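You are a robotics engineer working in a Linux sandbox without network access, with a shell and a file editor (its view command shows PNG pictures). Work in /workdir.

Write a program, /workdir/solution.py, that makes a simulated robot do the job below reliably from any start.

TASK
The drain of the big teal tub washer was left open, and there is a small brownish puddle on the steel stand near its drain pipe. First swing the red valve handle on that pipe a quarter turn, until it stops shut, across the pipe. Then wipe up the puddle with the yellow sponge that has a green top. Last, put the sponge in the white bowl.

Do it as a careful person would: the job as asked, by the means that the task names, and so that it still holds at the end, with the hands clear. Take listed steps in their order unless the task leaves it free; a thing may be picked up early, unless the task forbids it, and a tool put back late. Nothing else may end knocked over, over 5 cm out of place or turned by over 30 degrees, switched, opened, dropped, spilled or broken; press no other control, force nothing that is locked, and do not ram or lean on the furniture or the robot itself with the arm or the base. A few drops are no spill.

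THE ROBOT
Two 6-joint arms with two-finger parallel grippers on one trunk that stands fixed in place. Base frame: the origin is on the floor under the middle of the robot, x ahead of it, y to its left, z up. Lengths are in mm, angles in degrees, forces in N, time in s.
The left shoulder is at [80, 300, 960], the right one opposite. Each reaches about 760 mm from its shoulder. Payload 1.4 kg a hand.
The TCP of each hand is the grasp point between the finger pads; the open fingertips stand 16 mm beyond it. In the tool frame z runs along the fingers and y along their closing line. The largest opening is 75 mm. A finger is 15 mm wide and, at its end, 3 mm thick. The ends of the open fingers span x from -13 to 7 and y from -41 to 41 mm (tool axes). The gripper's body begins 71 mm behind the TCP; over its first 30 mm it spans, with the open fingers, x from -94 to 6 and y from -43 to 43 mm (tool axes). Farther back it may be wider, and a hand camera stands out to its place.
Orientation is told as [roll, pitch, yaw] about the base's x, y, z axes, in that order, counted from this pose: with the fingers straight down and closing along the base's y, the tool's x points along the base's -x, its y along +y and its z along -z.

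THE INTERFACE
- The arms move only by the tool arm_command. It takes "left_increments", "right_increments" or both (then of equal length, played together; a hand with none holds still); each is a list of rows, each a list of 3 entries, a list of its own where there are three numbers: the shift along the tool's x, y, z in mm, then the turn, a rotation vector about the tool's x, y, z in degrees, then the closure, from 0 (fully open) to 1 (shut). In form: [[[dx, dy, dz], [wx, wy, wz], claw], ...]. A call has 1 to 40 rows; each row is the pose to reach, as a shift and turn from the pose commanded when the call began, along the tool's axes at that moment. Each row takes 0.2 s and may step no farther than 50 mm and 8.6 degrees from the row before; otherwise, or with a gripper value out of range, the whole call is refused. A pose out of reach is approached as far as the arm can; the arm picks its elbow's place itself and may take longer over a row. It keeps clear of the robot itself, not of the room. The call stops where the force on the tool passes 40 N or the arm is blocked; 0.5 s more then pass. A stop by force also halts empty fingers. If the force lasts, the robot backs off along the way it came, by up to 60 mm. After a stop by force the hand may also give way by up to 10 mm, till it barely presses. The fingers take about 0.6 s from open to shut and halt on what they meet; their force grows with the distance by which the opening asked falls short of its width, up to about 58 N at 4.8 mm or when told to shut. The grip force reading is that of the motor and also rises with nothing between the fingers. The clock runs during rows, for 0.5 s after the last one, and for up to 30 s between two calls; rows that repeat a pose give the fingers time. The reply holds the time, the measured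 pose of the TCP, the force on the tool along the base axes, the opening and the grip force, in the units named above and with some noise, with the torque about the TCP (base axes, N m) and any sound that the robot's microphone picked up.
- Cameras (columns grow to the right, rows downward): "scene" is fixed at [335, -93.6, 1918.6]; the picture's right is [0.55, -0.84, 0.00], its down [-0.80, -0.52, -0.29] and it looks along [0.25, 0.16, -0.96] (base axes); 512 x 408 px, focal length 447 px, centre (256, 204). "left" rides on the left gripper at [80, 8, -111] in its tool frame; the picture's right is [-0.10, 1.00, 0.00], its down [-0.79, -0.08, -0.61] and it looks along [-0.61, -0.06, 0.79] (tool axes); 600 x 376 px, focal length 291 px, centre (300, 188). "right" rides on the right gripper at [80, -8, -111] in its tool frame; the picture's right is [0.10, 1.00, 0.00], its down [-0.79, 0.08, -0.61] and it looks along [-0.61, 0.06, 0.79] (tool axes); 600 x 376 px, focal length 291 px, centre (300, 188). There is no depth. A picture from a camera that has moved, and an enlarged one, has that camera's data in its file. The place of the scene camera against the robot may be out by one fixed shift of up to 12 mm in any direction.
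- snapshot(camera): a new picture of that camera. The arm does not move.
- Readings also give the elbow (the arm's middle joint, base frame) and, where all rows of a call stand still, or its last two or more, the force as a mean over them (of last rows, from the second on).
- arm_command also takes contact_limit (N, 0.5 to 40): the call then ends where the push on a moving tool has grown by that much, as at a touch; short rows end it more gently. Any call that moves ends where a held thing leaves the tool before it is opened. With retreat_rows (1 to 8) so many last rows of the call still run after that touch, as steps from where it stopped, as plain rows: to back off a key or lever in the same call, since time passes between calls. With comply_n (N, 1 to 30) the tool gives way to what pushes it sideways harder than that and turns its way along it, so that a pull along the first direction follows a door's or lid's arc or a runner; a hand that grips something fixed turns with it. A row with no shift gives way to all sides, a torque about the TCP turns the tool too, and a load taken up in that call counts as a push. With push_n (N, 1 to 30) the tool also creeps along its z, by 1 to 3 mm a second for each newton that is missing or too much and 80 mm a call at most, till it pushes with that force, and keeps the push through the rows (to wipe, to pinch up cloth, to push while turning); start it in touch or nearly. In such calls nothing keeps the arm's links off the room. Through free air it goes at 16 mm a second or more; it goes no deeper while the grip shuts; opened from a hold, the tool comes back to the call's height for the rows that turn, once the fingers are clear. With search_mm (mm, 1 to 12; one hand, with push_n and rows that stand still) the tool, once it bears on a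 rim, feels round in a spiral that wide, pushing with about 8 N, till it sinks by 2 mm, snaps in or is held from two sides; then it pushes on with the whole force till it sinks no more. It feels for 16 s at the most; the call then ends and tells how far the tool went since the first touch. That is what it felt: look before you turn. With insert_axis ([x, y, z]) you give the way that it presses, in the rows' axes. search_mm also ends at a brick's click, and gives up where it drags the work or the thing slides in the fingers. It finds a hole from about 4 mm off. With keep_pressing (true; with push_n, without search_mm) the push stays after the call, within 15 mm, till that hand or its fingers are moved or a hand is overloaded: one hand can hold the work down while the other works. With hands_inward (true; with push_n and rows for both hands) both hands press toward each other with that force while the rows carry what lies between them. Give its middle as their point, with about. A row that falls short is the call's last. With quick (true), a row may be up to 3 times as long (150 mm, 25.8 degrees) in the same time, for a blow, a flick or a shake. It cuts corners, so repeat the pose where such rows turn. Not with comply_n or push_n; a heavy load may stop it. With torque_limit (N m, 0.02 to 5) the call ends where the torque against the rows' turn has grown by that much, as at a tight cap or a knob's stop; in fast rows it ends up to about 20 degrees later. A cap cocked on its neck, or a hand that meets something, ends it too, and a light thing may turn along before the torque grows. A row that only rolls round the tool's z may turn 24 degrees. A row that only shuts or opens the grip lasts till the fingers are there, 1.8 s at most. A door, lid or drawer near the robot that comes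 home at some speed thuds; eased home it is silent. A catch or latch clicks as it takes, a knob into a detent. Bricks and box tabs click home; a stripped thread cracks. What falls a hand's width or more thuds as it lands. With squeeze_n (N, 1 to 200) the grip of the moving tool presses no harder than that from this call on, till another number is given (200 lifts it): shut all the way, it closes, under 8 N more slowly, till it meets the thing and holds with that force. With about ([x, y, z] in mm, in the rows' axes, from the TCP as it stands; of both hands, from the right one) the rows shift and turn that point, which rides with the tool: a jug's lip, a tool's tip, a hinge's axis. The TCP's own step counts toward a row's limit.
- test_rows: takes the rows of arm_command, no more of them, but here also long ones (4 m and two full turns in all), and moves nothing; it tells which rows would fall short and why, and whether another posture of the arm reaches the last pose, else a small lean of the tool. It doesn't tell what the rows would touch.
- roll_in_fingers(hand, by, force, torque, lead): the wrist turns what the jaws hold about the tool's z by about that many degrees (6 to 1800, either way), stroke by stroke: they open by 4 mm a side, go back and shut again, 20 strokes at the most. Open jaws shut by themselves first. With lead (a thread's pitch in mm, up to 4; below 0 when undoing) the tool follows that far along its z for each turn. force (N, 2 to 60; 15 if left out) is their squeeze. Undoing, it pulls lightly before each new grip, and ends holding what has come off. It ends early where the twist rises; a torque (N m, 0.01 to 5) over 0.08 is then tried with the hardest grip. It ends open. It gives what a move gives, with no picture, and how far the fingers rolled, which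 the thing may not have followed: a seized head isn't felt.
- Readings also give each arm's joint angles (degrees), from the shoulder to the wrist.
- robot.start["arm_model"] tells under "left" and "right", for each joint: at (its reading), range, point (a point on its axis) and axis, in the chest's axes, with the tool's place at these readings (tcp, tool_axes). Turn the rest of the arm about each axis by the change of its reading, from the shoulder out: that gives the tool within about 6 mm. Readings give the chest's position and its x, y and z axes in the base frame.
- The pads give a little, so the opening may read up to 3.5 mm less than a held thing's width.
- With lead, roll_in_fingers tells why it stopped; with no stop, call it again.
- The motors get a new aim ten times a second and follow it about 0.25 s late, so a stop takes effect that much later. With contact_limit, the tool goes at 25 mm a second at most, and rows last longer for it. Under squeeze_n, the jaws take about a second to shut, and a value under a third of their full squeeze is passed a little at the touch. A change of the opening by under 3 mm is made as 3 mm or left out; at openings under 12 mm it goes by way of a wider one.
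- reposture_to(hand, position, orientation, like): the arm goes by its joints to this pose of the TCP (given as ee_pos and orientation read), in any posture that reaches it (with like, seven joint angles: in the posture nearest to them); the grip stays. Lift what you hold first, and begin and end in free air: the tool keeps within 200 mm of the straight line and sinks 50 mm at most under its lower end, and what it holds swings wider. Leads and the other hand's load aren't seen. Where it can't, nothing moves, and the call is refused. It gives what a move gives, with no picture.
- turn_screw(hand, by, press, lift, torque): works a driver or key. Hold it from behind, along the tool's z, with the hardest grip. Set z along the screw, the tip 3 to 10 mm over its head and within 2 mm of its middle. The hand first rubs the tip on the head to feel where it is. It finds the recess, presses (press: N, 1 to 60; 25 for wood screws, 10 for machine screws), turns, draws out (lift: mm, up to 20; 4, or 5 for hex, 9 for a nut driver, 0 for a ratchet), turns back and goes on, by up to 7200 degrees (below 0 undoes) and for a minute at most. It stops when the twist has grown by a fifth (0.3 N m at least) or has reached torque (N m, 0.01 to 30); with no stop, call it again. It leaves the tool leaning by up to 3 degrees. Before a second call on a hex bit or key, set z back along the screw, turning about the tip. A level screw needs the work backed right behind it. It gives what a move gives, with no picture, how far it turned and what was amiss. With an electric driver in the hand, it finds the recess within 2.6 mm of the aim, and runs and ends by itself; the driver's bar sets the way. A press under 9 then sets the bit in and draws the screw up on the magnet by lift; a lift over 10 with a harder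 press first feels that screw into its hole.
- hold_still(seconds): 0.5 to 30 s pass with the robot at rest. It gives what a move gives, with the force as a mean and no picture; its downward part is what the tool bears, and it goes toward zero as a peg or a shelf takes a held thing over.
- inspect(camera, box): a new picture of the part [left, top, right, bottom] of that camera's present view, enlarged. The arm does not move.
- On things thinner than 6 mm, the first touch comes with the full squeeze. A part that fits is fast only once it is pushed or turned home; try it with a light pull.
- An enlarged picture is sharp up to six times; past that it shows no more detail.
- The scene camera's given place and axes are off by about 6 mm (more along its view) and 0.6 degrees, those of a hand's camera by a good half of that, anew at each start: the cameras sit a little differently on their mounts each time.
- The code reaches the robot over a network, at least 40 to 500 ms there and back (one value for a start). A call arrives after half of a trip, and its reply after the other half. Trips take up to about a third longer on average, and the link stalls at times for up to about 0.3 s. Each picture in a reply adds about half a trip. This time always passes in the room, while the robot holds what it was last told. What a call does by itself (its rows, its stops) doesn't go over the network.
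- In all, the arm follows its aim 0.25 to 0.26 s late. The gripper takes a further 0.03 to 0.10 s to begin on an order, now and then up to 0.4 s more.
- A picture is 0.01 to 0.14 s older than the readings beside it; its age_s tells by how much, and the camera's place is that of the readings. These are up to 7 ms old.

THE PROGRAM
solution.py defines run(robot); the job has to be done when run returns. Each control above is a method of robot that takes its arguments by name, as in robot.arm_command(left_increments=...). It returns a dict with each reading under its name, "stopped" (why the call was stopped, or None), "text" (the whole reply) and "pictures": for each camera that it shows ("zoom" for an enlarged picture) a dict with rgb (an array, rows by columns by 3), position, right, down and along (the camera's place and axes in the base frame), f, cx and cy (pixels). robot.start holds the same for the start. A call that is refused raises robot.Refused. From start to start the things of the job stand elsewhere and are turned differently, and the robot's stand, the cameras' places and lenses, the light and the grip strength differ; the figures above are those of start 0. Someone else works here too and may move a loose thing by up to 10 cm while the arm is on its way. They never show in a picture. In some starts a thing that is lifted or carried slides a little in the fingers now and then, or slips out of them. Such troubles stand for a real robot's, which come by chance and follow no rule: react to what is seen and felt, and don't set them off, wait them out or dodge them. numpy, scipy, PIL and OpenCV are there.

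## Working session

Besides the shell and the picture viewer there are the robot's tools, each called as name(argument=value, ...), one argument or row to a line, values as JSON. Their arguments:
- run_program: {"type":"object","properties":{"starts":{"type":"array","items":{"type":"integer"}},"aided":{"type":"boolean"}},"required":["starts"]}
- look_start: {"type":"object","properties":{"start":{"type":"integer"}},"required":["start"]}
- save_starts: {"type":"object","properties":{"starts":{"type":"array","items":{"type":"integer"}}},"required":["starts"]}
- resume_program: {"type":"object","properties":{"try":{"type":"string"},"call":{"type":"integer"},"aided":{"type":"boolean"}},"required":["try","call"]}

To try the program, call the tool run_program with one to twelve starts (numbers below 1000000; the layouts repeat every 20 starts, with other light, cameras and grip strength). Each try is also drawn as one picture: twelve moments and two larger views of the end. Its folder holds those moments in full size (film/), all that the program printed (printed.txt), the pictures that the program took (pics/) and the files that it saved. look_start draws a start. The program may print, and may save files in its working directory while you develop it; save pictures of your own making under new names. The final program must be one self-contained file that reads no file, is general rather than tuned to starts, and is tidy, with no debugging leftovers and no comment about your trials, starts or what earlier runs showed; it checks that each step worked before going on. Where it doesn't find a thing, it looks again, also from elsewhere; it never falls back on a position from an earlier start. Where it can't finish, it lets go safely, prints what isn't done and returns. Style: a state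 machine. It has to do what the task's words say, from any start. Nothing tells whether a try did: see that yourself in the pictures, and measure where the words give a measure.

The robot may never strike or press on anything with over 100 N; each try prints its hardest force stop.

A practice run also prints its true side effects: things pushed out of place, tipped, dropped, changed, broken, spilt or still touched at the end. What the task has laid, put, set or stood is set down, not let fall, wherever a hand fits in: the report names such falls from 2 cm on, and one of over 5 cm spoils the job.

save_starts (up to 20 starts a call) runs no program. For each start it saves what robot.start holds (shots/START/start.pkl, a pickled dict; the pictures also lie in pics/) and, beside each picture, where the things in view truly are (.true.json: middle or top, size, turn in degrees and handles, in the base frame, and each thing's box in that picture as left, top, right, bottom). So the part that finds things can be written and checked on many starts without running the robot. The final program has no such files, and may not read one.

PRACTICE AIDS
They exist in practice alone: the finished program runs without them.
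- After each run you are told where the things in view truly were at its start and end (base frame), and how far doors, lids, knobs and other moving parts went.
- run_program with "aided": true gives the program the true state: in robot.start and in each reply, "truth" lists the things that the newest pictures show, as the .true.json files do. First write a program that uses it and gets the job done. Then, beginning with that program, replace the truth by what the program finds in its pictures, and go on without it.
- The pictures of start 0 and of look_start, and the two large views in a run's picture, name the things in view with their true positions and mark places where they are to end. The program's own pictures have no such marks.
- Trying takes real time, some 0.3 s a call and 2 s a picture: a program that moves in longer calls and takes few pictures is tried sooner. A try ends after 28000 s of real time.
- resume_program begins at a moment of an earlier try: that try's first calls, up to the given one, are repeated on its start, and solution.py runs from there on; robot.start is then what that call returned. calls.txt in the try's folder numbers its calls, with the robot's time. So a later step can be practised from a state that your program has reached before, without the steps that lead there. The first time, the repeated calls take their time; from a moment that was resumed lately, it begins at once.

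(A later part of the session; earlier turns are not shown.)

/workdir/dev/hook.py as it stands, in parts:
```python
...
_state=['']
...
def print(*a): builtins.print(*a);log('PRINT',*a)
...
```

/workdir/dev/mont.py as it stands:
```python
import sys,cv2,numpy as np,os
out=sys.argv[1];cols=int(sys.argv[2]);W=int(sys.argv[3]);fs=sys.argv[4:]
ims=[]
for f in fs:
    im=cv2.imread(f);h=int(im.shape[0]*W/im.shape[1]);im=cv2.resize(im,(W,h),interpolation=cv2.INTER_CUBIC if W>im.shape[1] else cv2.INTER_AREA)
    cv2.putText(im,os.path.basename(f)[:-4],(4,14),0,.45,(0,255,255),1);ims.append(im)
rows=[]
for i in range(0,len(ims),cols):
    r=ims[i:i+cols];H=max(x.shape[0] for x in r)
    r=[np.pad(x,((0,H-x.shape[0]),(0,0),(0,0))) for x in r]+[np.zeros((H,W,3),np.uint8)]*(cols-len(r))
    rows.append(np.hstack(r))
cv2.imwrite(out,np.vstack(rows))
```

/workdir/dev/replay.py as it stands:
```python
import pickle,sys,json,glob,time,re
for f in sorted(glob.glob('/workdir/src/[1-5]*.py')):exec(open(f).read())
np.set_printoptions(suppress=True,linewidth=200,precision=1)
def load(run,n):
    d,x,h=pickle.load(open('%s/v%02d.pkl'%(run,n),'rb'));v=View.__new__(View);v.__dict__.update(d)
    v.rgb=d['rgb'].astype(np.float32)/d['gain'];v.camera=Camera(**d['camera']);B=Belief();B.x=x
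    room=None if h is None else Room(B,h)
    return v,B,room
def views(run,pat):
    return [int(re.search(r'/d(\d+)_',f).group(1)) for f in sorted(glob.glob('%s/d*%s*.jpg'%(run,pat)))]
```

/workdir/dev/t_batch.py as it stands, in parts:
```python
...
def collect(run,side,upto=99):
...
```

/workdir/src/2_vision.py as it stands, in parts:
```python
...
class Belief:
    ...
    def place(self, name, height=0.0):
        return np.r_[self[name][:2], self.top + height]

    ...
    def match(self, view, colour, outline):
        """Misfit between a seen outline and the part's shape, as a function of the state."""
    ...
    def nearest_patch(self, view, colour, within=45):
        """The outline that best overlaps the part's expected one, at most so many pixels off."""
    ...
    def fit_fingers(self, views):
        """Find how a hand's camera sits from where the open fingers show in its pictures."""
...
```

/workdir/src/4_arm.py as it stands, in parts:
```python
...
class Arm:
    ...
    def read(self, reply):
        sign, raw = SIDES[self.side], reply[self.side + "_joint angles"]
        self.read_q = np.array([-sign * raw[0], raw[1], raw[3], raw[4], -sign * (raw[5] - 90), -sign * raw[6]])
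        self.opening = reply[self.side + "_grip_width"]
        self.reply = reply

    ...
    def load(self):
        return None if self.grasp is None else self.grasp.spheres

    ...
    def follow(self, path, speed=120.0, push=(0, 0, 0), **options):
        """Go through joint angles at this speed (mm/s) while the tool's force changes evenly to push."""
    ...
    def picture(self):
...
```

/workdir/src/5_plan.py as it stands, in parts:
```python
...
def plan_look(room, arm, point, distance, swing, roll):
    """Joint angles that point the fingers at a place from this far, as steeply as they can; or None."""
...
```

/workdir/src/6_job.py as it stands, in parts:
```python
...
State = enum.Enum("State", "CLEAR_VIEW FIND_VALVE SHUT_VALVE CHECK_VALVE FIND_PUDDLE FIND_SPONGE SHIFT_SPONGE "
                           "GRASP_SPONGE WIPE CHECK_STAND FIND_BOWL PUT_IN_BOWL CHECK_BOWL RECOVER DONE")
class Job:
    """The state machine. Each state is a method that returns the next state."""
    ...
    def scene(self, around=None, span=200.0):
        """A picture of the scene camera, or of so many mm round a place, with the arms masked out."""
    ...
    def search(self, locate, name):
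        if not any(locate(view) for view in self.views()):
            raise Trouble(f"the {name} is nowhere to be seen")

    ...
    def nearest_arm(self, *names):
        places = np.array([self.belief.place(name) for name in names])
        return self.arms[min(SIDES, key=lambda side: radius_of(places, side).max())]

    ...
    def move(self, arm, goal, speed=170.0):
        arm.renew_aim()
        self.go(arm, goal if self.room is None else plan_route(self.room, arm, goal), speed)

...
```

View /tmp/m.jpg

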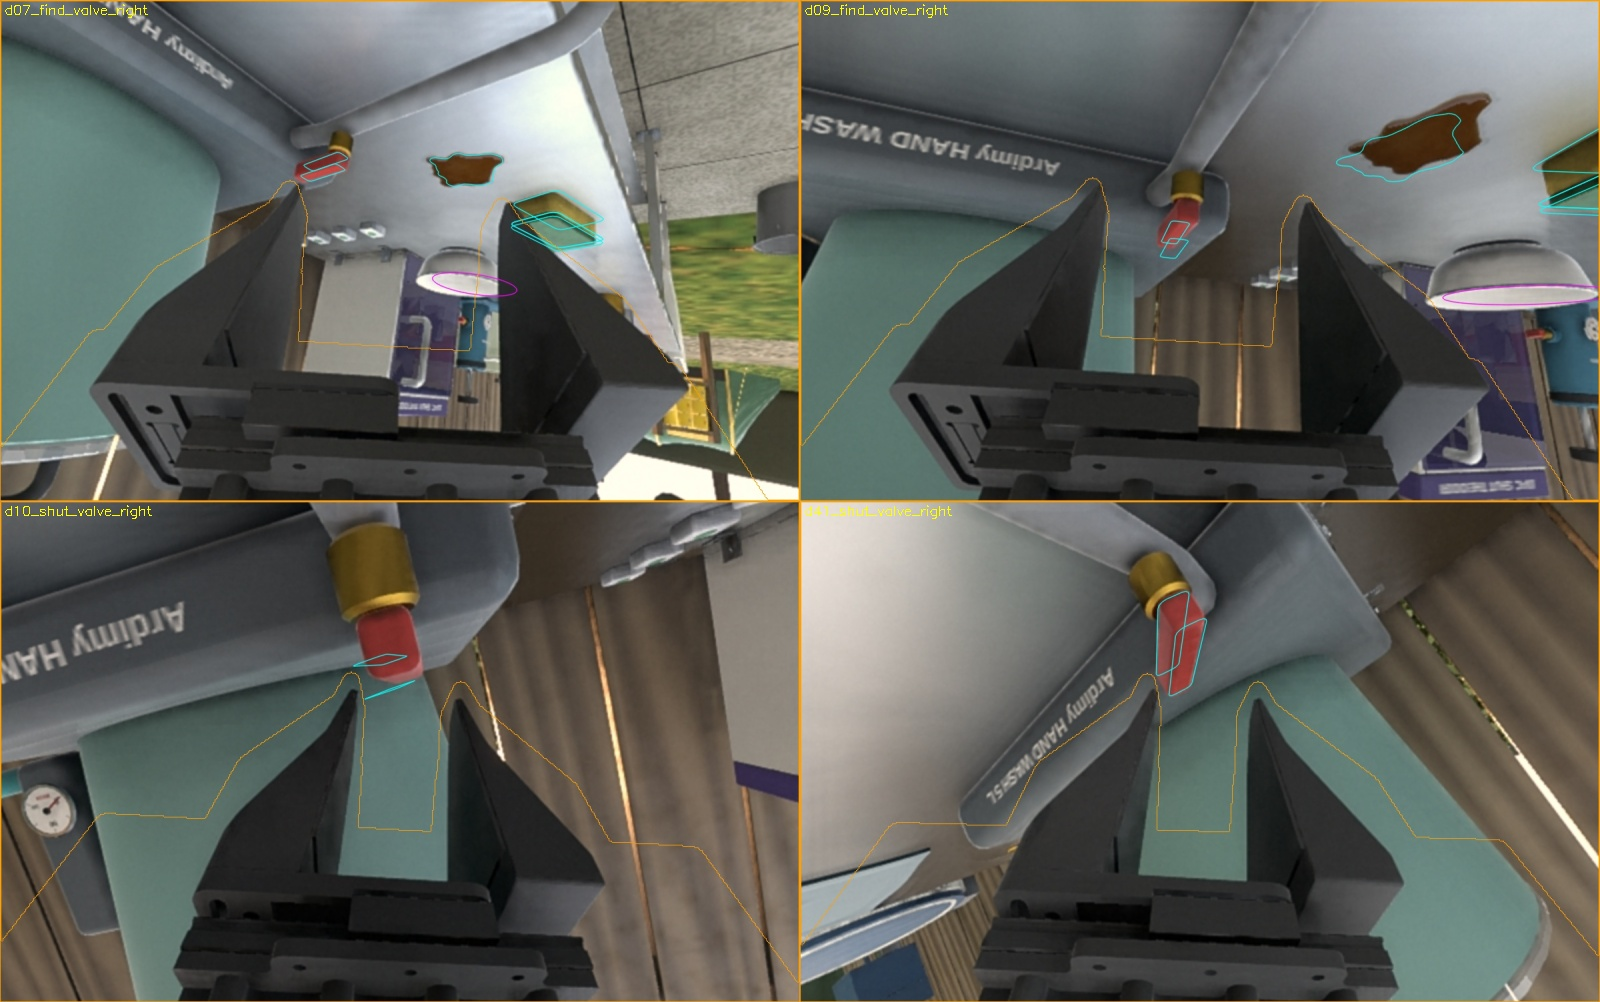

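```bash
cd /workdir; cat runs/013_start3/pics/024_right.json | head -60 | tr -d '\n ' ; echo; python - <<'E'
import json,pickle
import numpy as np
for s in (0,3):
    T={}
    for cam in('left','right','scene'):
        for x in json.load(open(f'shots/{s}/pics/000_{cam}.true.json'))['things']:T[x['name']]=x
    print(T['washer drain valve'])
    st=pickle.load(open(f'shots/{s}/start.pkl','rb'))
    print({k:v for k,v in st.items() if k not in('pictures','arm_model','text','truth')})
    print(st['arm_model']['right'])
E
sed -n 20,30p runs/013_start3/calls.txt | cut -c1-250
```

```text
{"position":[619.6,-158.3,961.2],"right":[0.0609,0.949,0.3096],"down":[-0.3424,-0.2714,0.8995],"along":[0.9376,-0.1608,0.3083],"f":290.7,"cx":300.0,"cy":188.0,"age_s":0.036}
{'name': 'washer drain valve', 'centre': [673.0, -180.0, 919.0], 'handles': [[688.0, -180.0, 924.0]], 'moves': 'turns', 'axis': [0.0, 0.0, 1.0], 'pivot': [660.0, -180.0, 901.0], 'now': 90.0, 'shut_open': [0.0, 90.0], 'box': [364, 219, 382, 242]}
{'stopped': None, 't': 0.0, 'left_ee_pos': [397.2, 298.9, 885.5], 'left_orientation': [-0.4, -0.1, -0.2], 'left_wrist_force': [-0.7, -0.5, 0.0], 'left_wrist_torque': [0.01, -0.02, -0.02], 'left_grip_width': 75.0, 'left_finger_force': 0.1, 'left_joint angles': [0.0, 26.7, 0.0, 93.2, 60.0, 89.6, -0.2], 'left_elbow': [198.1, 300.1, 1196.0], 'right_ee_pos': [398.1, -300.3, 884.1], 'right_orientation': [0.5, -0.2, 0.1], 'right_wrist_force': [-0.3, 1.1, 0.6], 'right_wrist_torque': [0.03, 0.02, 0.01], 'right_grip_width': 75.0, 'right_finger_force': 0.0, 'right_joint angles': [-0.2, 26.8, 0.0, 93.2, 59.7, 89.5, -0.4], 'right_elbow': [199.1, -301.0, 1196.0], 'chest position': [0.1, 0.1, 960.2], 'chest axes': [[1.0, 0.0, 0.0], [0.0, 1.0, 0.0], [0.0, 0.0, 1.0]]}
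{'at': [-0.25, 26.81, 0.0, 93.24, 59.72, 89.53, -0.37], 'range': [[-148.0, 173.0], [-88.0, 118.0], [0.0, 0.0], [2.0, 175.0], [-88.0, 88.0], [2.0, 178.0], [-118.0, 118.0]], 'point': [[60.0, -300.0, -40.9], [80.0, -300.1, 0.0], [80.0, -300.1, 0.0], [199.1, -300.6, 235.6], [441.2, -301.6, 164.9], [481.0, -301.8, 91.0], [441.6, -301.4, 55.6]], 'axis': [[0.0, 0.0, 1.0], [0.0043, 1.0, 0.0], [0.0, 0.0, 0.0], [0.0043, 1.0, 0.0], [0.0043, 1.0, 0.0], [-1.0, 0.0043, -0.004], [0.004, 0.0083, -1.0]], 'slides': [False, False, False, False, False, False, False], 'tcp': [398.1, -300.4, -75.6], 'tool_axes': [[-1.0, -0.002, -0.004], [-0.0021, 1.0, 0.0083], [0.004, 0.0083, -1.0]]}
{'name': 'washer drain valve', 'centre': [723.0, -180.0, 919.0], 'handles': [[738.0, -180.0, 924.0]], 'moves': 'turns', 'axis': [0.0, 0.0, 1.0], 'pivot': [710.0, -180.0, 901.0], 'now': 90.0, 'shut_open': [0.0, 90.0], 'box': [341, 187, 352, 211]}
{'stopped': None, 't': 0.0, 'left_ee_pos': [398.2, 301.5, 885.0], 'left_orientation': [0.3, -0.3, -0.2], 'left_wrist_force': [0.9, -0.9, 0.2], 'left_wrist_torque': [0.02, -0.01, -0.02], 'left_grip_width': 74.9, 'left_finger_force': 0.1, 'left_joint angles': [-0.1, 26.7, 0.0, 93.2, 59.8, 90.3, -0.2], 'left_elbow': [198.9, 300.1, 1195.9], 'right_ee_pos': [398.9, -303.0, 887.1], 'right_orientation': [-0.4, -0.8, 0.0], 'right_wrist_force': [0.9, 0.1, 0.3], 'right_wrist_torque': [-0.02, 0.0, 0.0], 'right_grip_width': 74.9, 'right_finger_force': 0.0, 'right_joint angles': [-0.3, 26.3, 0.0, 93.3, 59.6, 90.4, -0.3], 'right_elbow': [197.0, -301.0, 1197.0], 'chest position': [-0.1, -0.1, 960.0], 'chest axes': [[1.0, 0.0, 0.0], [0.0, 1.0, 0.0], [0.0, 0.0, 1.0]]}
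{'at': [-0.28, 26.27, 0.0, 93.31, 59.6, 90.43, -0.3], 'range': [[-148.0, 173.0], [-88.0, 118.0], [0.0, 0.0], [2.0, 175.0], [-88.0, 88.0], [2.0, 178.0], [-118.0, 118.0]], 'point': [[60.0, -300.0, -40.9], [80.0, -300.1, 0.0], [80.0, -300.1, 0.0], [196.8, -300.7, 236.7], [439.5, -301.9, 168.0], [480.1, -302.1, 94.6], [441.1, -302.2, 58.7]], 'axis': [[0.0, 0.0, 1.0], [0.005, 1.0, 0.0], [0.0, 0.0, 0.0], [0.005, 1.0, 0.0], [0.005, 1.0, 0.0], [-0.9999, 0.005, -0.0142], [0.0142, -0.0077, -0.9999]], 'slides': [False, False, False, False, False, False, False], 'tcp': [398.9, -303.2, -72.9], 'tool_axes': [[-0.9999, -0.0002, -0.0142], [-0.0001, 1.0, -0.0077], [0.0142, -0.0077, -0.9999]]}
20 24.7 s arm_command
21 24.8 s snapshot
22 27.0 s arm_command
23 28.4 s arm_command
24 29.2 s arm_command
25 29.9 s arm_command
26 30.7 s arm_command
27 32.0 s arm_command
28 34.4 s arm_command
29 37.0 s arm_command
30 38.5 s arm_command
```

```bash
cd /workdir; python dev/t_batch.py runs/013_start3 right 31; python dev/t_batch.py runs/013_start12 left 10;python dev/t_batch.py runs/013_start17 right 10; cat shots/3/pics/000_right.true.json | tr -d '\n ' | cut -c1-1500; python dev/mont.py /tmp/m.jpg 3 600 shots/{0,3,17}/pics/000_right.png shots/{0,3,12}/pics/000_left.png
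```

```text
scene [-2.1 -3.2  9.6 -0.5 -0.2  0.3] puddle [679.5 -42.6]
mount [-4.9 -3.1 -0.6 -0.4 -0.1  0. ]
[  1.8  11.6 -20.2  20.5   6.3   0.1 -15.2 -21.3  17.3  -7.4   4.5   0.1]
7 red 18 3.1 [  2.6  30.6  53.1  54.5 -19.8 -41. ]
7 brown 24 6.7 [  2.6  30.6  53.1  54.5 -19.8 -41. ]
7 green 14 5.3 [  2.6  30.6  53.1  54.5 -19.8 -41. ]
8 red 24 1.9 [17.7 39.  48.7 49.2 18.2 39.1]
8 brown 12 1.8 [17.7 39.  48.7 49.2 18.2 39.1]
9 red 24 5.0 [11.4 46.6 45.9 41.   0.1 -0.2]
9 brown 24 3.4 [11.4 46.6 45.9 41.   0.1 -0.2]
10 red 24 3.2 [10.  52.9 52.7  2.4  7.3 26.9]
11 red 24 1.2 [ 9.2 38.  56.9 26.7 -3.4 -4.5]
11 brown 15 2.5 [ 9.2 38.  56.9 26.7 -3.4 -4.5]
18 red 24 11.2 [  0.8  33.4  42.2  53.1 -23.  -45.1]
18 brown 24 4.3 [  0.8  33.4  42.2  53.1 -23.  -45.1]
18 green 14 2.7 [  0.8  33.4  42.2  53.1 -23.  -45.1]
19 red 24 5.4 [16.3 33.  58.5 33.3 16.8 33.8]
20 red 24 1.2 [ 9.2 42.6 51.8 26.4 -3.4 -4.3]
20 brown 15 2.9 [ 9.2 42.6 51.8 26.4 -3.4 -4.3]
21 red 24 1.5 [10.1 53.  50.1  8.6  8.  25.6]
28 red 24 6.4 [  0.4  32.   45.7  51.9 -23.  -45.1]
28 brown 24 1.7 [  0.4  32.   45.7  51.9 -23.  -45.1]
28 green 14 0.8 [  0.4  32.   45.7  51.9 -23.  -45.1]
29 red 24 0.8 [15.4 38.9 45.1 44.9 15.  35. ]
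30 red 24 2.7 [ 9.2 47.4 41.2 37.7 -3.2 -4.2]
30 brown 24 2.5 [ 9.2 47.4 41.2 37.7 -3.2 -4.2]
31 red 24 1.6 [11.2 52.8 46.2 16.6  9.9 28.3]
scene [ 0.   5.9 -5.9  0.5  0.1 -0.4] puddle [404.3 414.6]
mount [-3.8  0.5  3.7  0.2 -0.3  0. ]
[ 1.  -1.9  0.5 -1.   1.1  0.3 13.5 -0.8  8.5  0.3 -2.1  0. ]
7 red 24 0.3 [ -3.8   8.8  66.6  77.  -13.1 -43.8]
7 green 5 0.7 [ -3.8   8.8  66.6  77.  -13.1 -43.8]
8 red 24 0.2 [ 6.  18.2 64.1 73.6  9.6 41. ]
9 red 24 0.5 [ 3.1 28.8 60.3 70.4 -0.  -0. ]
10 red 24 0.3 [  0.2  32.9  71.2  52.7 -25.2 -38.5]
scene [-2.4  3.9 -1.3  0.5  0.2  0.1] puddle [680.2 -42.5]
mount [ 1.9 -1.7 -3.4  0.6  0.1  0.3]
[ 0.2  1.   0.3  1.5  1.   0.2 -2.8 -0.5 -4.8 -0.1  0.3  0. ]
7 red 24 0.4 [  0.9  31.2  50.3  56.2 -19.8 -41.2]
7 brown 24 0.7 [  0.9  31.2  50.3  56.2 -19.8 -41.2]
7 green 10 0.5 [  0.9  31.2  50.3  56.2 -19.8 -41.2]
8 red 24 0.3 [15.9 39.  47.1 50.6 18.4 39.1]
9 red 24 0.6 [ 9.5 47.5 43.2 42.9  0.1 -0.1]
9 brown 24 0.3 [ 9.5 47.5 43.2 42.9  0.1 -0.1]
9 green 9 0.9 [ 9.5 47.5 43.2 42.9  0.1 -0.1]
10 red 24 0.5 [10.4 51.5 56.5 10.2  7.7 27.6]
{"time_s":0.0,"things":[{"name":"washerdrainvalve","centre":[723.0,-180.0,919.0],"handles":[[738.0,-180.0,924.0]],"moves":"turns","axis":[0.0,0.0,1.0],"pivot":[710.0,-180.0,901.0],"now":90.0,"shut_open":[0.0,90.0]},{"name":"sponge","centre":[628.0,84.0,878.0],"corners":[[611.0,33.0,891.0],[668.0,48.0,865.0],[645.0,135.0,865.0],[588.0,120.0,865.0]],"top_z":894.0},{"name":"enamelbowl","centre":[810.0,204.0,890.0],"size":[144.0,140.0,56.0],"yaw":-89.0,"tilt":0,"foot_top_z":[862.0,918.0]},{"name":"steelbeaker","centre":[640.0,500.0,912.0],"size":[68.0,66.0,100.0],"yaw":-180.0,"tilt":0,"foot_top_z":[862.0,962.0]},{"name":"steelbeaker","centre":[640.0,630.0,912.0],"size":[68.0,66.0,100.0],"yaw":-90.0,"tilt":0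,"foot_top_z":[862.0,962.0]}]}
```

View /tmp/m.jpg

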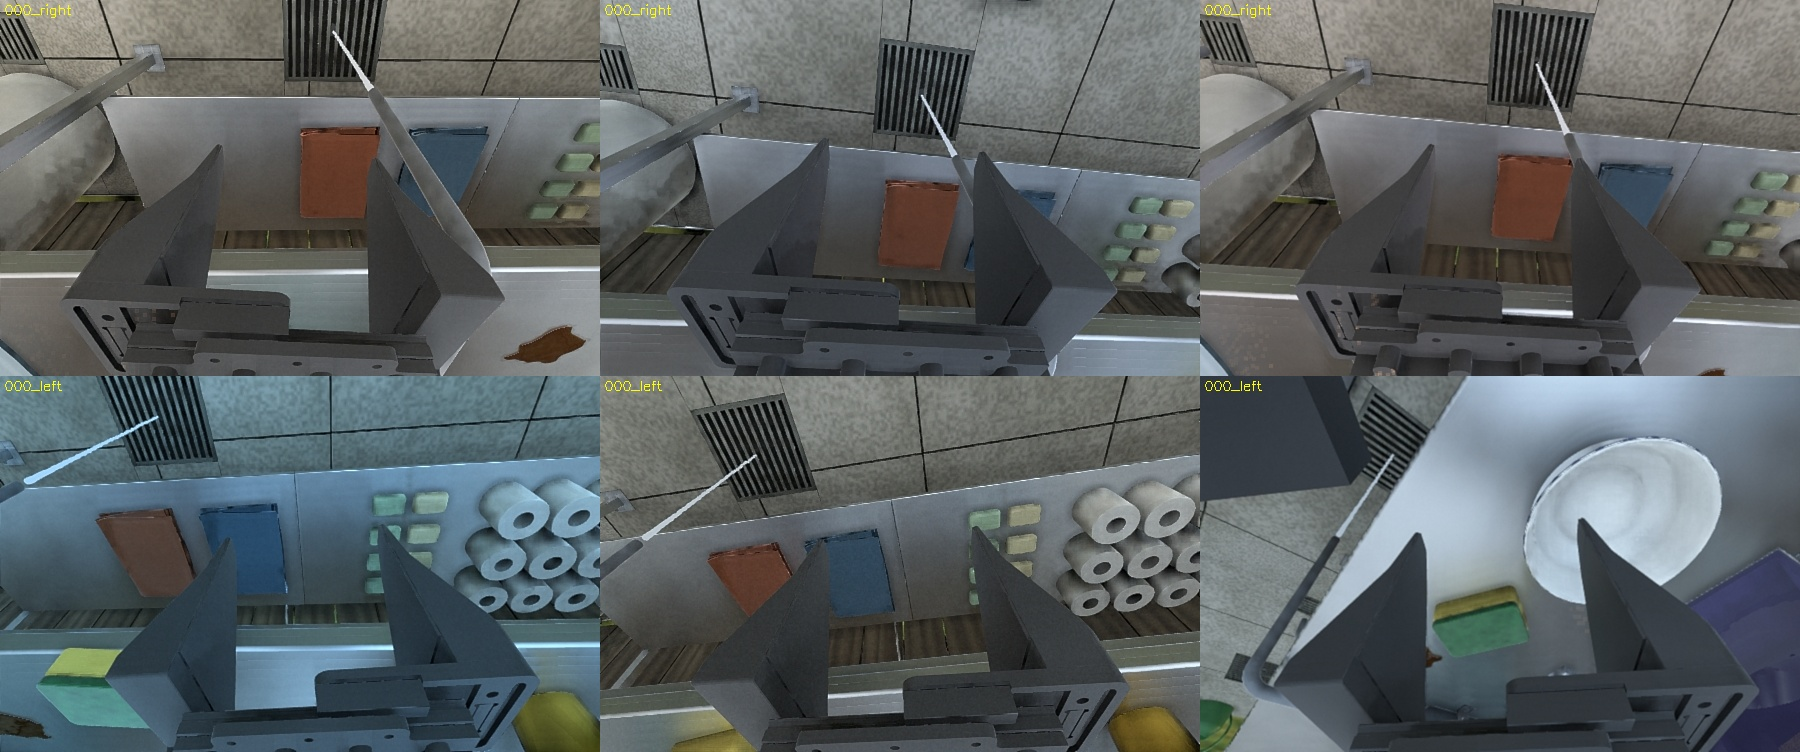

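```bash
cd /workdir; cat > dev/t_b4.py <<'E'
exec(open('dev/t_batch.py').read().split("if __name__=='__main__'")[0])
run=sys.argv[1];side=sys.argv[2];B,out=collect(run,side,int(sys.argv[3]))
out=[o for o in out if o[0]>=int(sys.argv[4])] if len(sys.argv)>4 else out
print('scene',B['scene'],'puddle',B['puddle'])
B.x[B.part[side+' mount']]=0;B.fit_fingers([o[1] for o in out[:3]]);print('mount',B[side+' mount'])
p=B.part[side];pm=B.part[side+' mount'];m0=B.x[pm].copy()
def fit(z0,within):
    M=[]
    for i,(n,v,Bv) in enumerate(out):
        B.x[p]=z0
        for c in('red','brown','green'):
            o=B.nearest_patch(v,c,within)
            if o is not None:
                m=B.match(v,c,o)
                if m:M.append((n,c,m,v,i))
    return M
M=fit(np.array(eval(sys.argv[5])) if len(sys.argv)>5 else np.zeros(6),30)
N=len(out)
def res(z,play,split=False):
    r=[]
    for n,c,m,v,i in M:
        x=B.x.copy();x[p]=z[:6]+z[12+6*i:18+6*i]*play;x[pm]=m0+z[6:12];r.append(m(x))
    return r if split else np.r_[np.concatenate(r),z[:6]/[2,2,2,8,4,4],z[6:9]/1.5,z[9:12]/.3,z[12:]]
for play in (0,np.array([.2,.3,.3,.7,.7,.7])):
    z=least_squares(res,np.r_[B.x[p],np.zeros(6+6*N)],loss='soft_l1',args=(play,)).x;print(z[:12])
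    for (n,c,m,v,i),r in zip(M,res(z,play,True)):print(n,c,len(r),'%.1f'%abs(r).mean(),v.q,z[12+6*i:18+6*i]*play)
E
python dev/t_b4.py runs/013_start3 right 31 0 "[1,1,2,7,2,0]"
```

```text
scene [-2.1 -3.2  9.6 -0.5 -0.2  0.3] puddle [679.5 -42.6]
mount [-4.3 -2.2 -1.1  0.  -0.2  0.1]
[  1.8   9.5 -15.5  17.4   5.5  -0.8 -16.1 -21.2  15.3  -6.8   4.3   0.2]
7 red 18 1.3 [  2.6  30.6  53.1  54.5 -19.8 -41. ] [0. 0. 0. 0. 0. 0.]
7 brown 24 5.4 [  2.6  30.6  53.1  54.5 -19.8 -41. ] [0. 0. 0. 0. 0. 0.]
7 green 9 4.2 [  2.6  30.6  53.1  54.5 -19.8 -41. ] [0. 0. 0. 0. 0. 0.]
8 red 24 1.4 [17.7 39.  48.7 49.2 18.2 39.1] [0. 0. 0. 0. 0. 0.]
8 brown 12 0.8 [17.7 39.  48.7 49.2 18.2 39.1] [0. 0. 0. 0. 0. 0.]
9 red 24 3.8 [11.4 46.6 45.9 41.   0.1 -0.2] [0. 0. 0. 0. 0. 0.]
9 brown 24 3.5 [11.4 46.6 45.9 41.   0.1 -0.2] [0. 0. 0. 0. 0. 0.]
10 red 24 3.8 [10.  52.9 52.7  2.4  7.3 26.9] [0. 0. 0. 0. 0. 0.]
11 red 24 1.0 [ 9.2 38.  56.9 26.7 -3.4 -4.5] [0. 0. 0. 0. 0. 0.]
11 brown 15 2.5 [ 9.2 38.  56.9 26.7 -3.4 -4.5] [0. 0. 0. 0. 0. 0.]
18 brown 24 6.5 [  0.8  33.4  42.2  53.1 -23.  -45.1] [0. 0. 0. 0. 0. 0.]
18 green 14 3.3 [  0.8  33.4  42.2  53.1 -23.  -45.1] [0. 0. 0. 0. 0. 0.]
19 red 24 3.9 [16.3 33.  58.5 33.3 16.8 33.8] [0. 0. 0. 0. 0. 0.]
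20 red 24 1.0 [ 9.2 42.6 51.8 26.4 -3.4 -4.3] [0. 0. 0. 0. 0. 0.]
20 brown 15 2.7 [ 9.2 42.6 51.8 26.4 -3.4 -4.3] [0. 0. 0. 0. 0. 0.]
21 red 24 1.3 [10.1 53.  50.1  8.6  8.  25.6] [0. 0. 0. 0. 0. 0.]
28 red 24 9.2 [  0.4  32.   45.7  51.9 -23.  -45.1] [0. 0. 0. 0. 0. 0.]
28 brown 24 3.6 [  0.4  32.   45.7  51.9 -23.  -45.1] [0. 0. 0. 0. 0. 0.]
28 green 14 1.3 [  0.4  32.   45.7  51.9 -23.  -45.1] [0. 0. 0. 0. 0. 0.]
29 red 24 0.6 [15.4 38.9 45.1 44.9 15.  35. ] [0. 0. 0. 0. 0. 0.]
30 red 24 1.3 [ 9.2 47.4 41.2 37.7 -3.2 -4.2] [0. 0. 0. 0. 0. 0.]
30 brown 24 1.8 [ 9.2 47.4 41.2 37.7 -3.2 -4.2] [0. 0. 0. 0. 0. 0.]
31 red 24 1.3 [11.2 52.8 46.2 16.6  9.9 28.3] [0. 0. 0. 0. 0. 0.]
[-1.5  6.8 -9.1 12.6 -2.2 -2.5 -3.3  3.5  8.3 -0.2  1.4 -0.1]
7 red 18 0.3 [  2.6  30.6  53.1  54.5 -19.8 -41. ] [-0.1  1.   0.3  0.6  0.2  0.6]
7 brown 24 0.5 [  2.6  30.6  53.1  54.5 -19.8 -41. ] [-0.1  1.   0.3  0.6  0.2  0.6]
7 green 9 0.6 [  2.6  30.6  53.1  54.5 -19.8 -41. ] [-0.1  1.   0.3  0.6  0.2  0.6]
8 red 24 0.2 [17.7 39.  48.7 49.2 18.2 39.1] [-0.  -0.1 -0.1 -0.6  0.4 -0.4]
8 brown 12 0.5 [17.7 39.  48.7 49.2 18.2 39.1] [-0.  -0.1 -0.1 -0.6  0.4 -0.4]
9 red 24 0.1 [11.4 46.6 45.9 41.   0.1 -0.2] [-0.  -0.2 -0.1 -0.3 -0.1 -0.1]
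9 brown 24 0.4 [11.4 46.6 45.9 41.   0.1 -0.2] [-0.  -0.2 -0.1 -0.3 -0.1 -0.1]
10 red 24 0.4 [10.  52.9 52.7  2.4  7.3 26.9] [ 0.2 -0.2 -0.1  0.1 -1.2  0.3]
11 red 24 0.2 [ 9.2 38.  56.9 26.7 -3.4 -4.5] [ 0.1  0.1 -0.  -0.4 -0.1  0.2]
11 brown 15 0.7 [ 9.2 38.  56.9 26.7 -3.4 -4.5] [ 0.1  0.1 -0.  -0.4 -0.1  0.2]
18 brown 24 0.3 [  0.8  33.4  42.2  53.1 -23.  -45.1] [-0.1  1.4  0.3  4.5  2.2  0.4]
18 green 14 0.2 [  0.8  33.4  42.2  53.1 -23.  -45.1] [-0.1  1.4  0.3  4.5  2.2  0.4]
19 red 24 0.1 [16.3 33.  58.5 33.3 16.8 33.8] [-0.  -0.  -0.   0.   0.1 -0.1]
20 red 24 0.3 [ 9.2 42.6 51.8 26.4 -3.4 -4.3] [ 0.1 -0.1 -0.1 -0.3 -0.1  0.2]
20 brown 15 0.4 [ 9.2 42.6 51.8 26.4 -3.4 -4.3] [ 0.1 -0.1 -0.1 -0.3 -0.1  0.2]
21 red 24 0.5 [10.1 53.  50.1  8.6  8.  25.6] [ 0.1 -0.2 -0.1  0.1 -0.1  0.1]
28 red 24 0.5 [  0.4  32.   45.7  51.9 -23.  -45.1] [-0.1  2.3  0.4  2.7  0.5  0.6]
28 brown 24 0.8 [  0.4  32.   45.7  51.9 -23.  -45.1] [-0.1  2.3  0.4  2.7  0.5  0.6]
28 green 14 0.2 [  0.4  32.   45.7  51.9 -23.  -45.1] [-0.1  2.3  0.4  2.7  0.5  0.6]
29 red 24 0.3 [15.4 38.9 45.1 44.9 15.  35. ] [-0.  -0.1 -0.1 -0.2  0.  -0.7]
30 red 24 0.3 [ 9.2 47.4 41.2 37.7 -3.2 -4.2] [ 0.   0.   0.  -0.2 -0.6 -0.3]
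30 brown 24 0.3 [ 9.2 47.4 41.2 37.7 -3.2 -4.2] [ 0.   0.   0.  -0.2 -0.6 -0.3]
31 red 24 0.3 [11.2 52.8 46.2 16.6  9.9 28.3] [-0.  -0.2 -0.1 -0.  -0.6 -1.4]
```

```bash
cd /workdir; cat dev/b.sh; cat dev/e9.py | head -30
```

```text
#!/bin/bash
cd /workdir; cat src/[1-6]*.py dev/hook.py ${1:+dev/$1.py} > solution.py; python -c "import ast;ast.parse(open('solution.py').read())"
Job.shut_valve=lambda self:State.FIND_SPONGE
_study=Job.study
Job.study=lambda self,arm,p,c,an:_study(self,arm,p,c,an) if c!=['red'] else 0
def exp(self):
    arm,room,B=self.arm,self.room,self.belief;side=arm.side;c=B.place('sponge',30);b=bearing(c-arm_root(side));r=length((c-arm_root(side))[:2]);_state[0]='exp'
    def pose(p,R,tip):
        q,sp=inverse(side,p-R@tip,R);log('spare',sp,'gap',room.gaps(side,q,arm.opening,skip=['sponge']).min());return q
    if r<635:
        tip=np.array([7,0,16.]);arm.grip(50);R=attitude(b-28,50)
        self.move(arm,pose(c+25*UP,R,tip));arm.follow(pose(c,R,tip),40)
        for f in(1,2,3):arm.follow(pose(c,R,tip),push=-f*UP)
        arm.picture()
        for k in np.linspace(0,1,5)[1:]:arm.follow(pose(c-50*k*way(b),attitude(b-28+60*k,50),tip),50,push=-3*UP)
        arm.picture();arm.follow(arm.goal);self.slide(arm,40*UP);arm.picture()
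    elif r<700:
        tip=np.array([7,0,16.]);R=attitude(B['sponge'][2]-90,54)
        self.move(arm,pose(c+25*UP,R,tip));arm.follow(pose(c,R,tip),40)
        for f in(2,4,6):arm.follow(pose(c,R,tip),push=-f*UP)
        arm.picture();arm.grip(0,squeeze_n=15);arm.picture();arm.follow(arm.q);self.slide(arm,30*UP);arm.picture();self.scene(c,250)
    else:
        tip=np.array([1,0,16.]);arm.grip(0);p=c-25*way(B['sponge'][2]+180)
        h,t,ro=grid(b+np.arange(-20,41,5),np.arange(50,80,2),[-100,-90,-75,-60,60,75,90,100]);R=attitude(h,t,ro);q,sp=inverse(side,p-R@tip,R)
        i=cheapest(t+shortfall(sp,10,6),lambda i:3*shortfall(room.gaps(side,q[i],0,skip=['sponge']).min(),12,3),500);R=R[i];log(h[i],t[i],ro[i])
        self.move(arm,q[i]-[0,2.5,0,0,0,0]);arm.follow(pose(p,R,tip),40)
        for f in(1,2,3):arm.follow(pose(p,R,tip),push=-f*UP)
        arm.picture()
        for k in np.linspace(0,1,5)[1:]:arm.follow(pose(p-100*k*way(b+55),R,tip),50,push=-3*UP)
        arm.picture();arm.follow(arm.goal);self.slide(arm,40*UP);arm.picture()
    return State.DONE
Job.grasp_sponge=exp
```

```bash
cd /workdir; cat > dev/e10.py <<'E'
def exp(self):
    self.search(self.locate_valve, "valve")
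    view=self.scene()
    for locate in (self.locate_sponge, self.locate_bowl, self.locate_puddle):locate(view)
    arm=self.arm=self.nearest_arm('valve');_state[0]='exp'
    base=plan_look(self.room,arm,self.belief.place('valve',62),210,20,-20);base[1]-=2
    self.move(arm,base);arm.picture();self.robot.hold_still(seconds=3);arm.picture()
    for j,ds in ((2,[-6,-12,0,7,14,0]),(3,[-9,-18,0,9,18,0]),(1,[-10,0,6,0]),(4,[-12,12,0]),(5,[-25,25,0]),(0,[8,0])):
        for d in ds:
            arm.follow(base+d*np.eye(6)[j],120);arm.picture()
    return State.DONE
Job.find_valve=exp
E
dev/b.sh e10
```

```text
(no output)
```

run_program(
  starts=[3,17],
)

```text
start 3: the program ran to its end; ended at 50 s after 64 calls; force stops 0; side effects: sponge was laid on the spill, not wiped over it; picture: runs/014_start3/film.png
truly, at the start (base frame, mm): washer drain valve middle [723.0, -180.0, 919.0], turned to 90.0 degrees (shut 0.0, open 90.0); sponge middle [628.0, 84.0, 878.0]; enamel bowl middle [810.0, 204.0, 890.0], turned -89.0 degrees; steel beaker middle [640.0, 500.0, 912.0], turned -180.0 degrees; steel beaker middle [640.0, 630.0, 912.0], turned -90.0 degrees
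truly, at the end (base frame, mm): washer drain valve middle [723.0, -180.0, 919.0], turned to 90.0 degrees (shut 0.0, open 90.0); sponge middle [628.0, 84.0, 878.0]; enamel bowl middle [810.0, 204.0, 890.0], turned -89.0 degrees; washer lid middle [927.0, -300.0, 1139.0], turned to -0.0 degrees (shut 0.0, open 92.0); steel beaker middle [640.0, 500.0, 912.0], turned -180.0 degrees; steel beaker middle [640.0, 630.0, 912.0], turned -90.0 degrees
truly, parts that move: washer drain valve turns from 0 (shut) to 90 (open) degrees: 90 at the start, 90 to 90 on the way, 90 at the end; washer lid turns from 0 (shut) to 92 (open) degrees: -0 at the start, -0 to -0 on the way, -0 at the end; washer crank turns from 0 (shut) to 360 (open) degrees: 0 at the start, 0 to 0 on the way, 0 at the end
Not done: shutting the valve, wiping up the puddle, putting the sponge in the bowl

start 17: the program ran to its end; ended at 50 s after 64 calls; force stops 0; side effects: sponge was laid on the spill, not wiped over it; picture: runs/014_start17/film.png
truly, at the start (base frame, mm): washer drain valve middle [723.0, -180.0, 919.0], turned to 90.0 degrees (shut 0.0, open 90.0); sponge middle [730.0, 104.0, 878.0]; enamel bowl middle [622.0, 243.0, 890.0], turned 161.0 degrees; steel beaker middle [640.0, 500.0, 912.0], turned -180.0 degrees
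truly, at the end (base frame, mm): washer drain valve middle [723.0, -180.0, 919.0], turned to 90.0 degrees (shut 0.0, open 90.0); sponge middle [730.0, 104.0, 878.0]; enamel bowl middle [622.0, 243.0, 890.0], turned 161.0 degrees; washer lid middle [927.0, -300.0, 1139.0], turned to -0.0 degrees (shut 0.0, open 92.0); steel beaker middle [640.0, 500.0, 912.0], turned -180.0 degrees; steel beaker middle [640.0, 630.0, 912.0], turned -90.0 degrees
truly, parts that move: washer drain valve turns from 0 (shut) to 90 (open) degrees: 90 at the start, 90 to 90 on the way, 90 at the end; washer lid turns from 0 (shut) to 92 (open) degrees: -0 at the start, -0 to -0 on the way, -0 at the end
Not done: shutting the valve, wiping up the puddle, putting the sponge in the bowl
```

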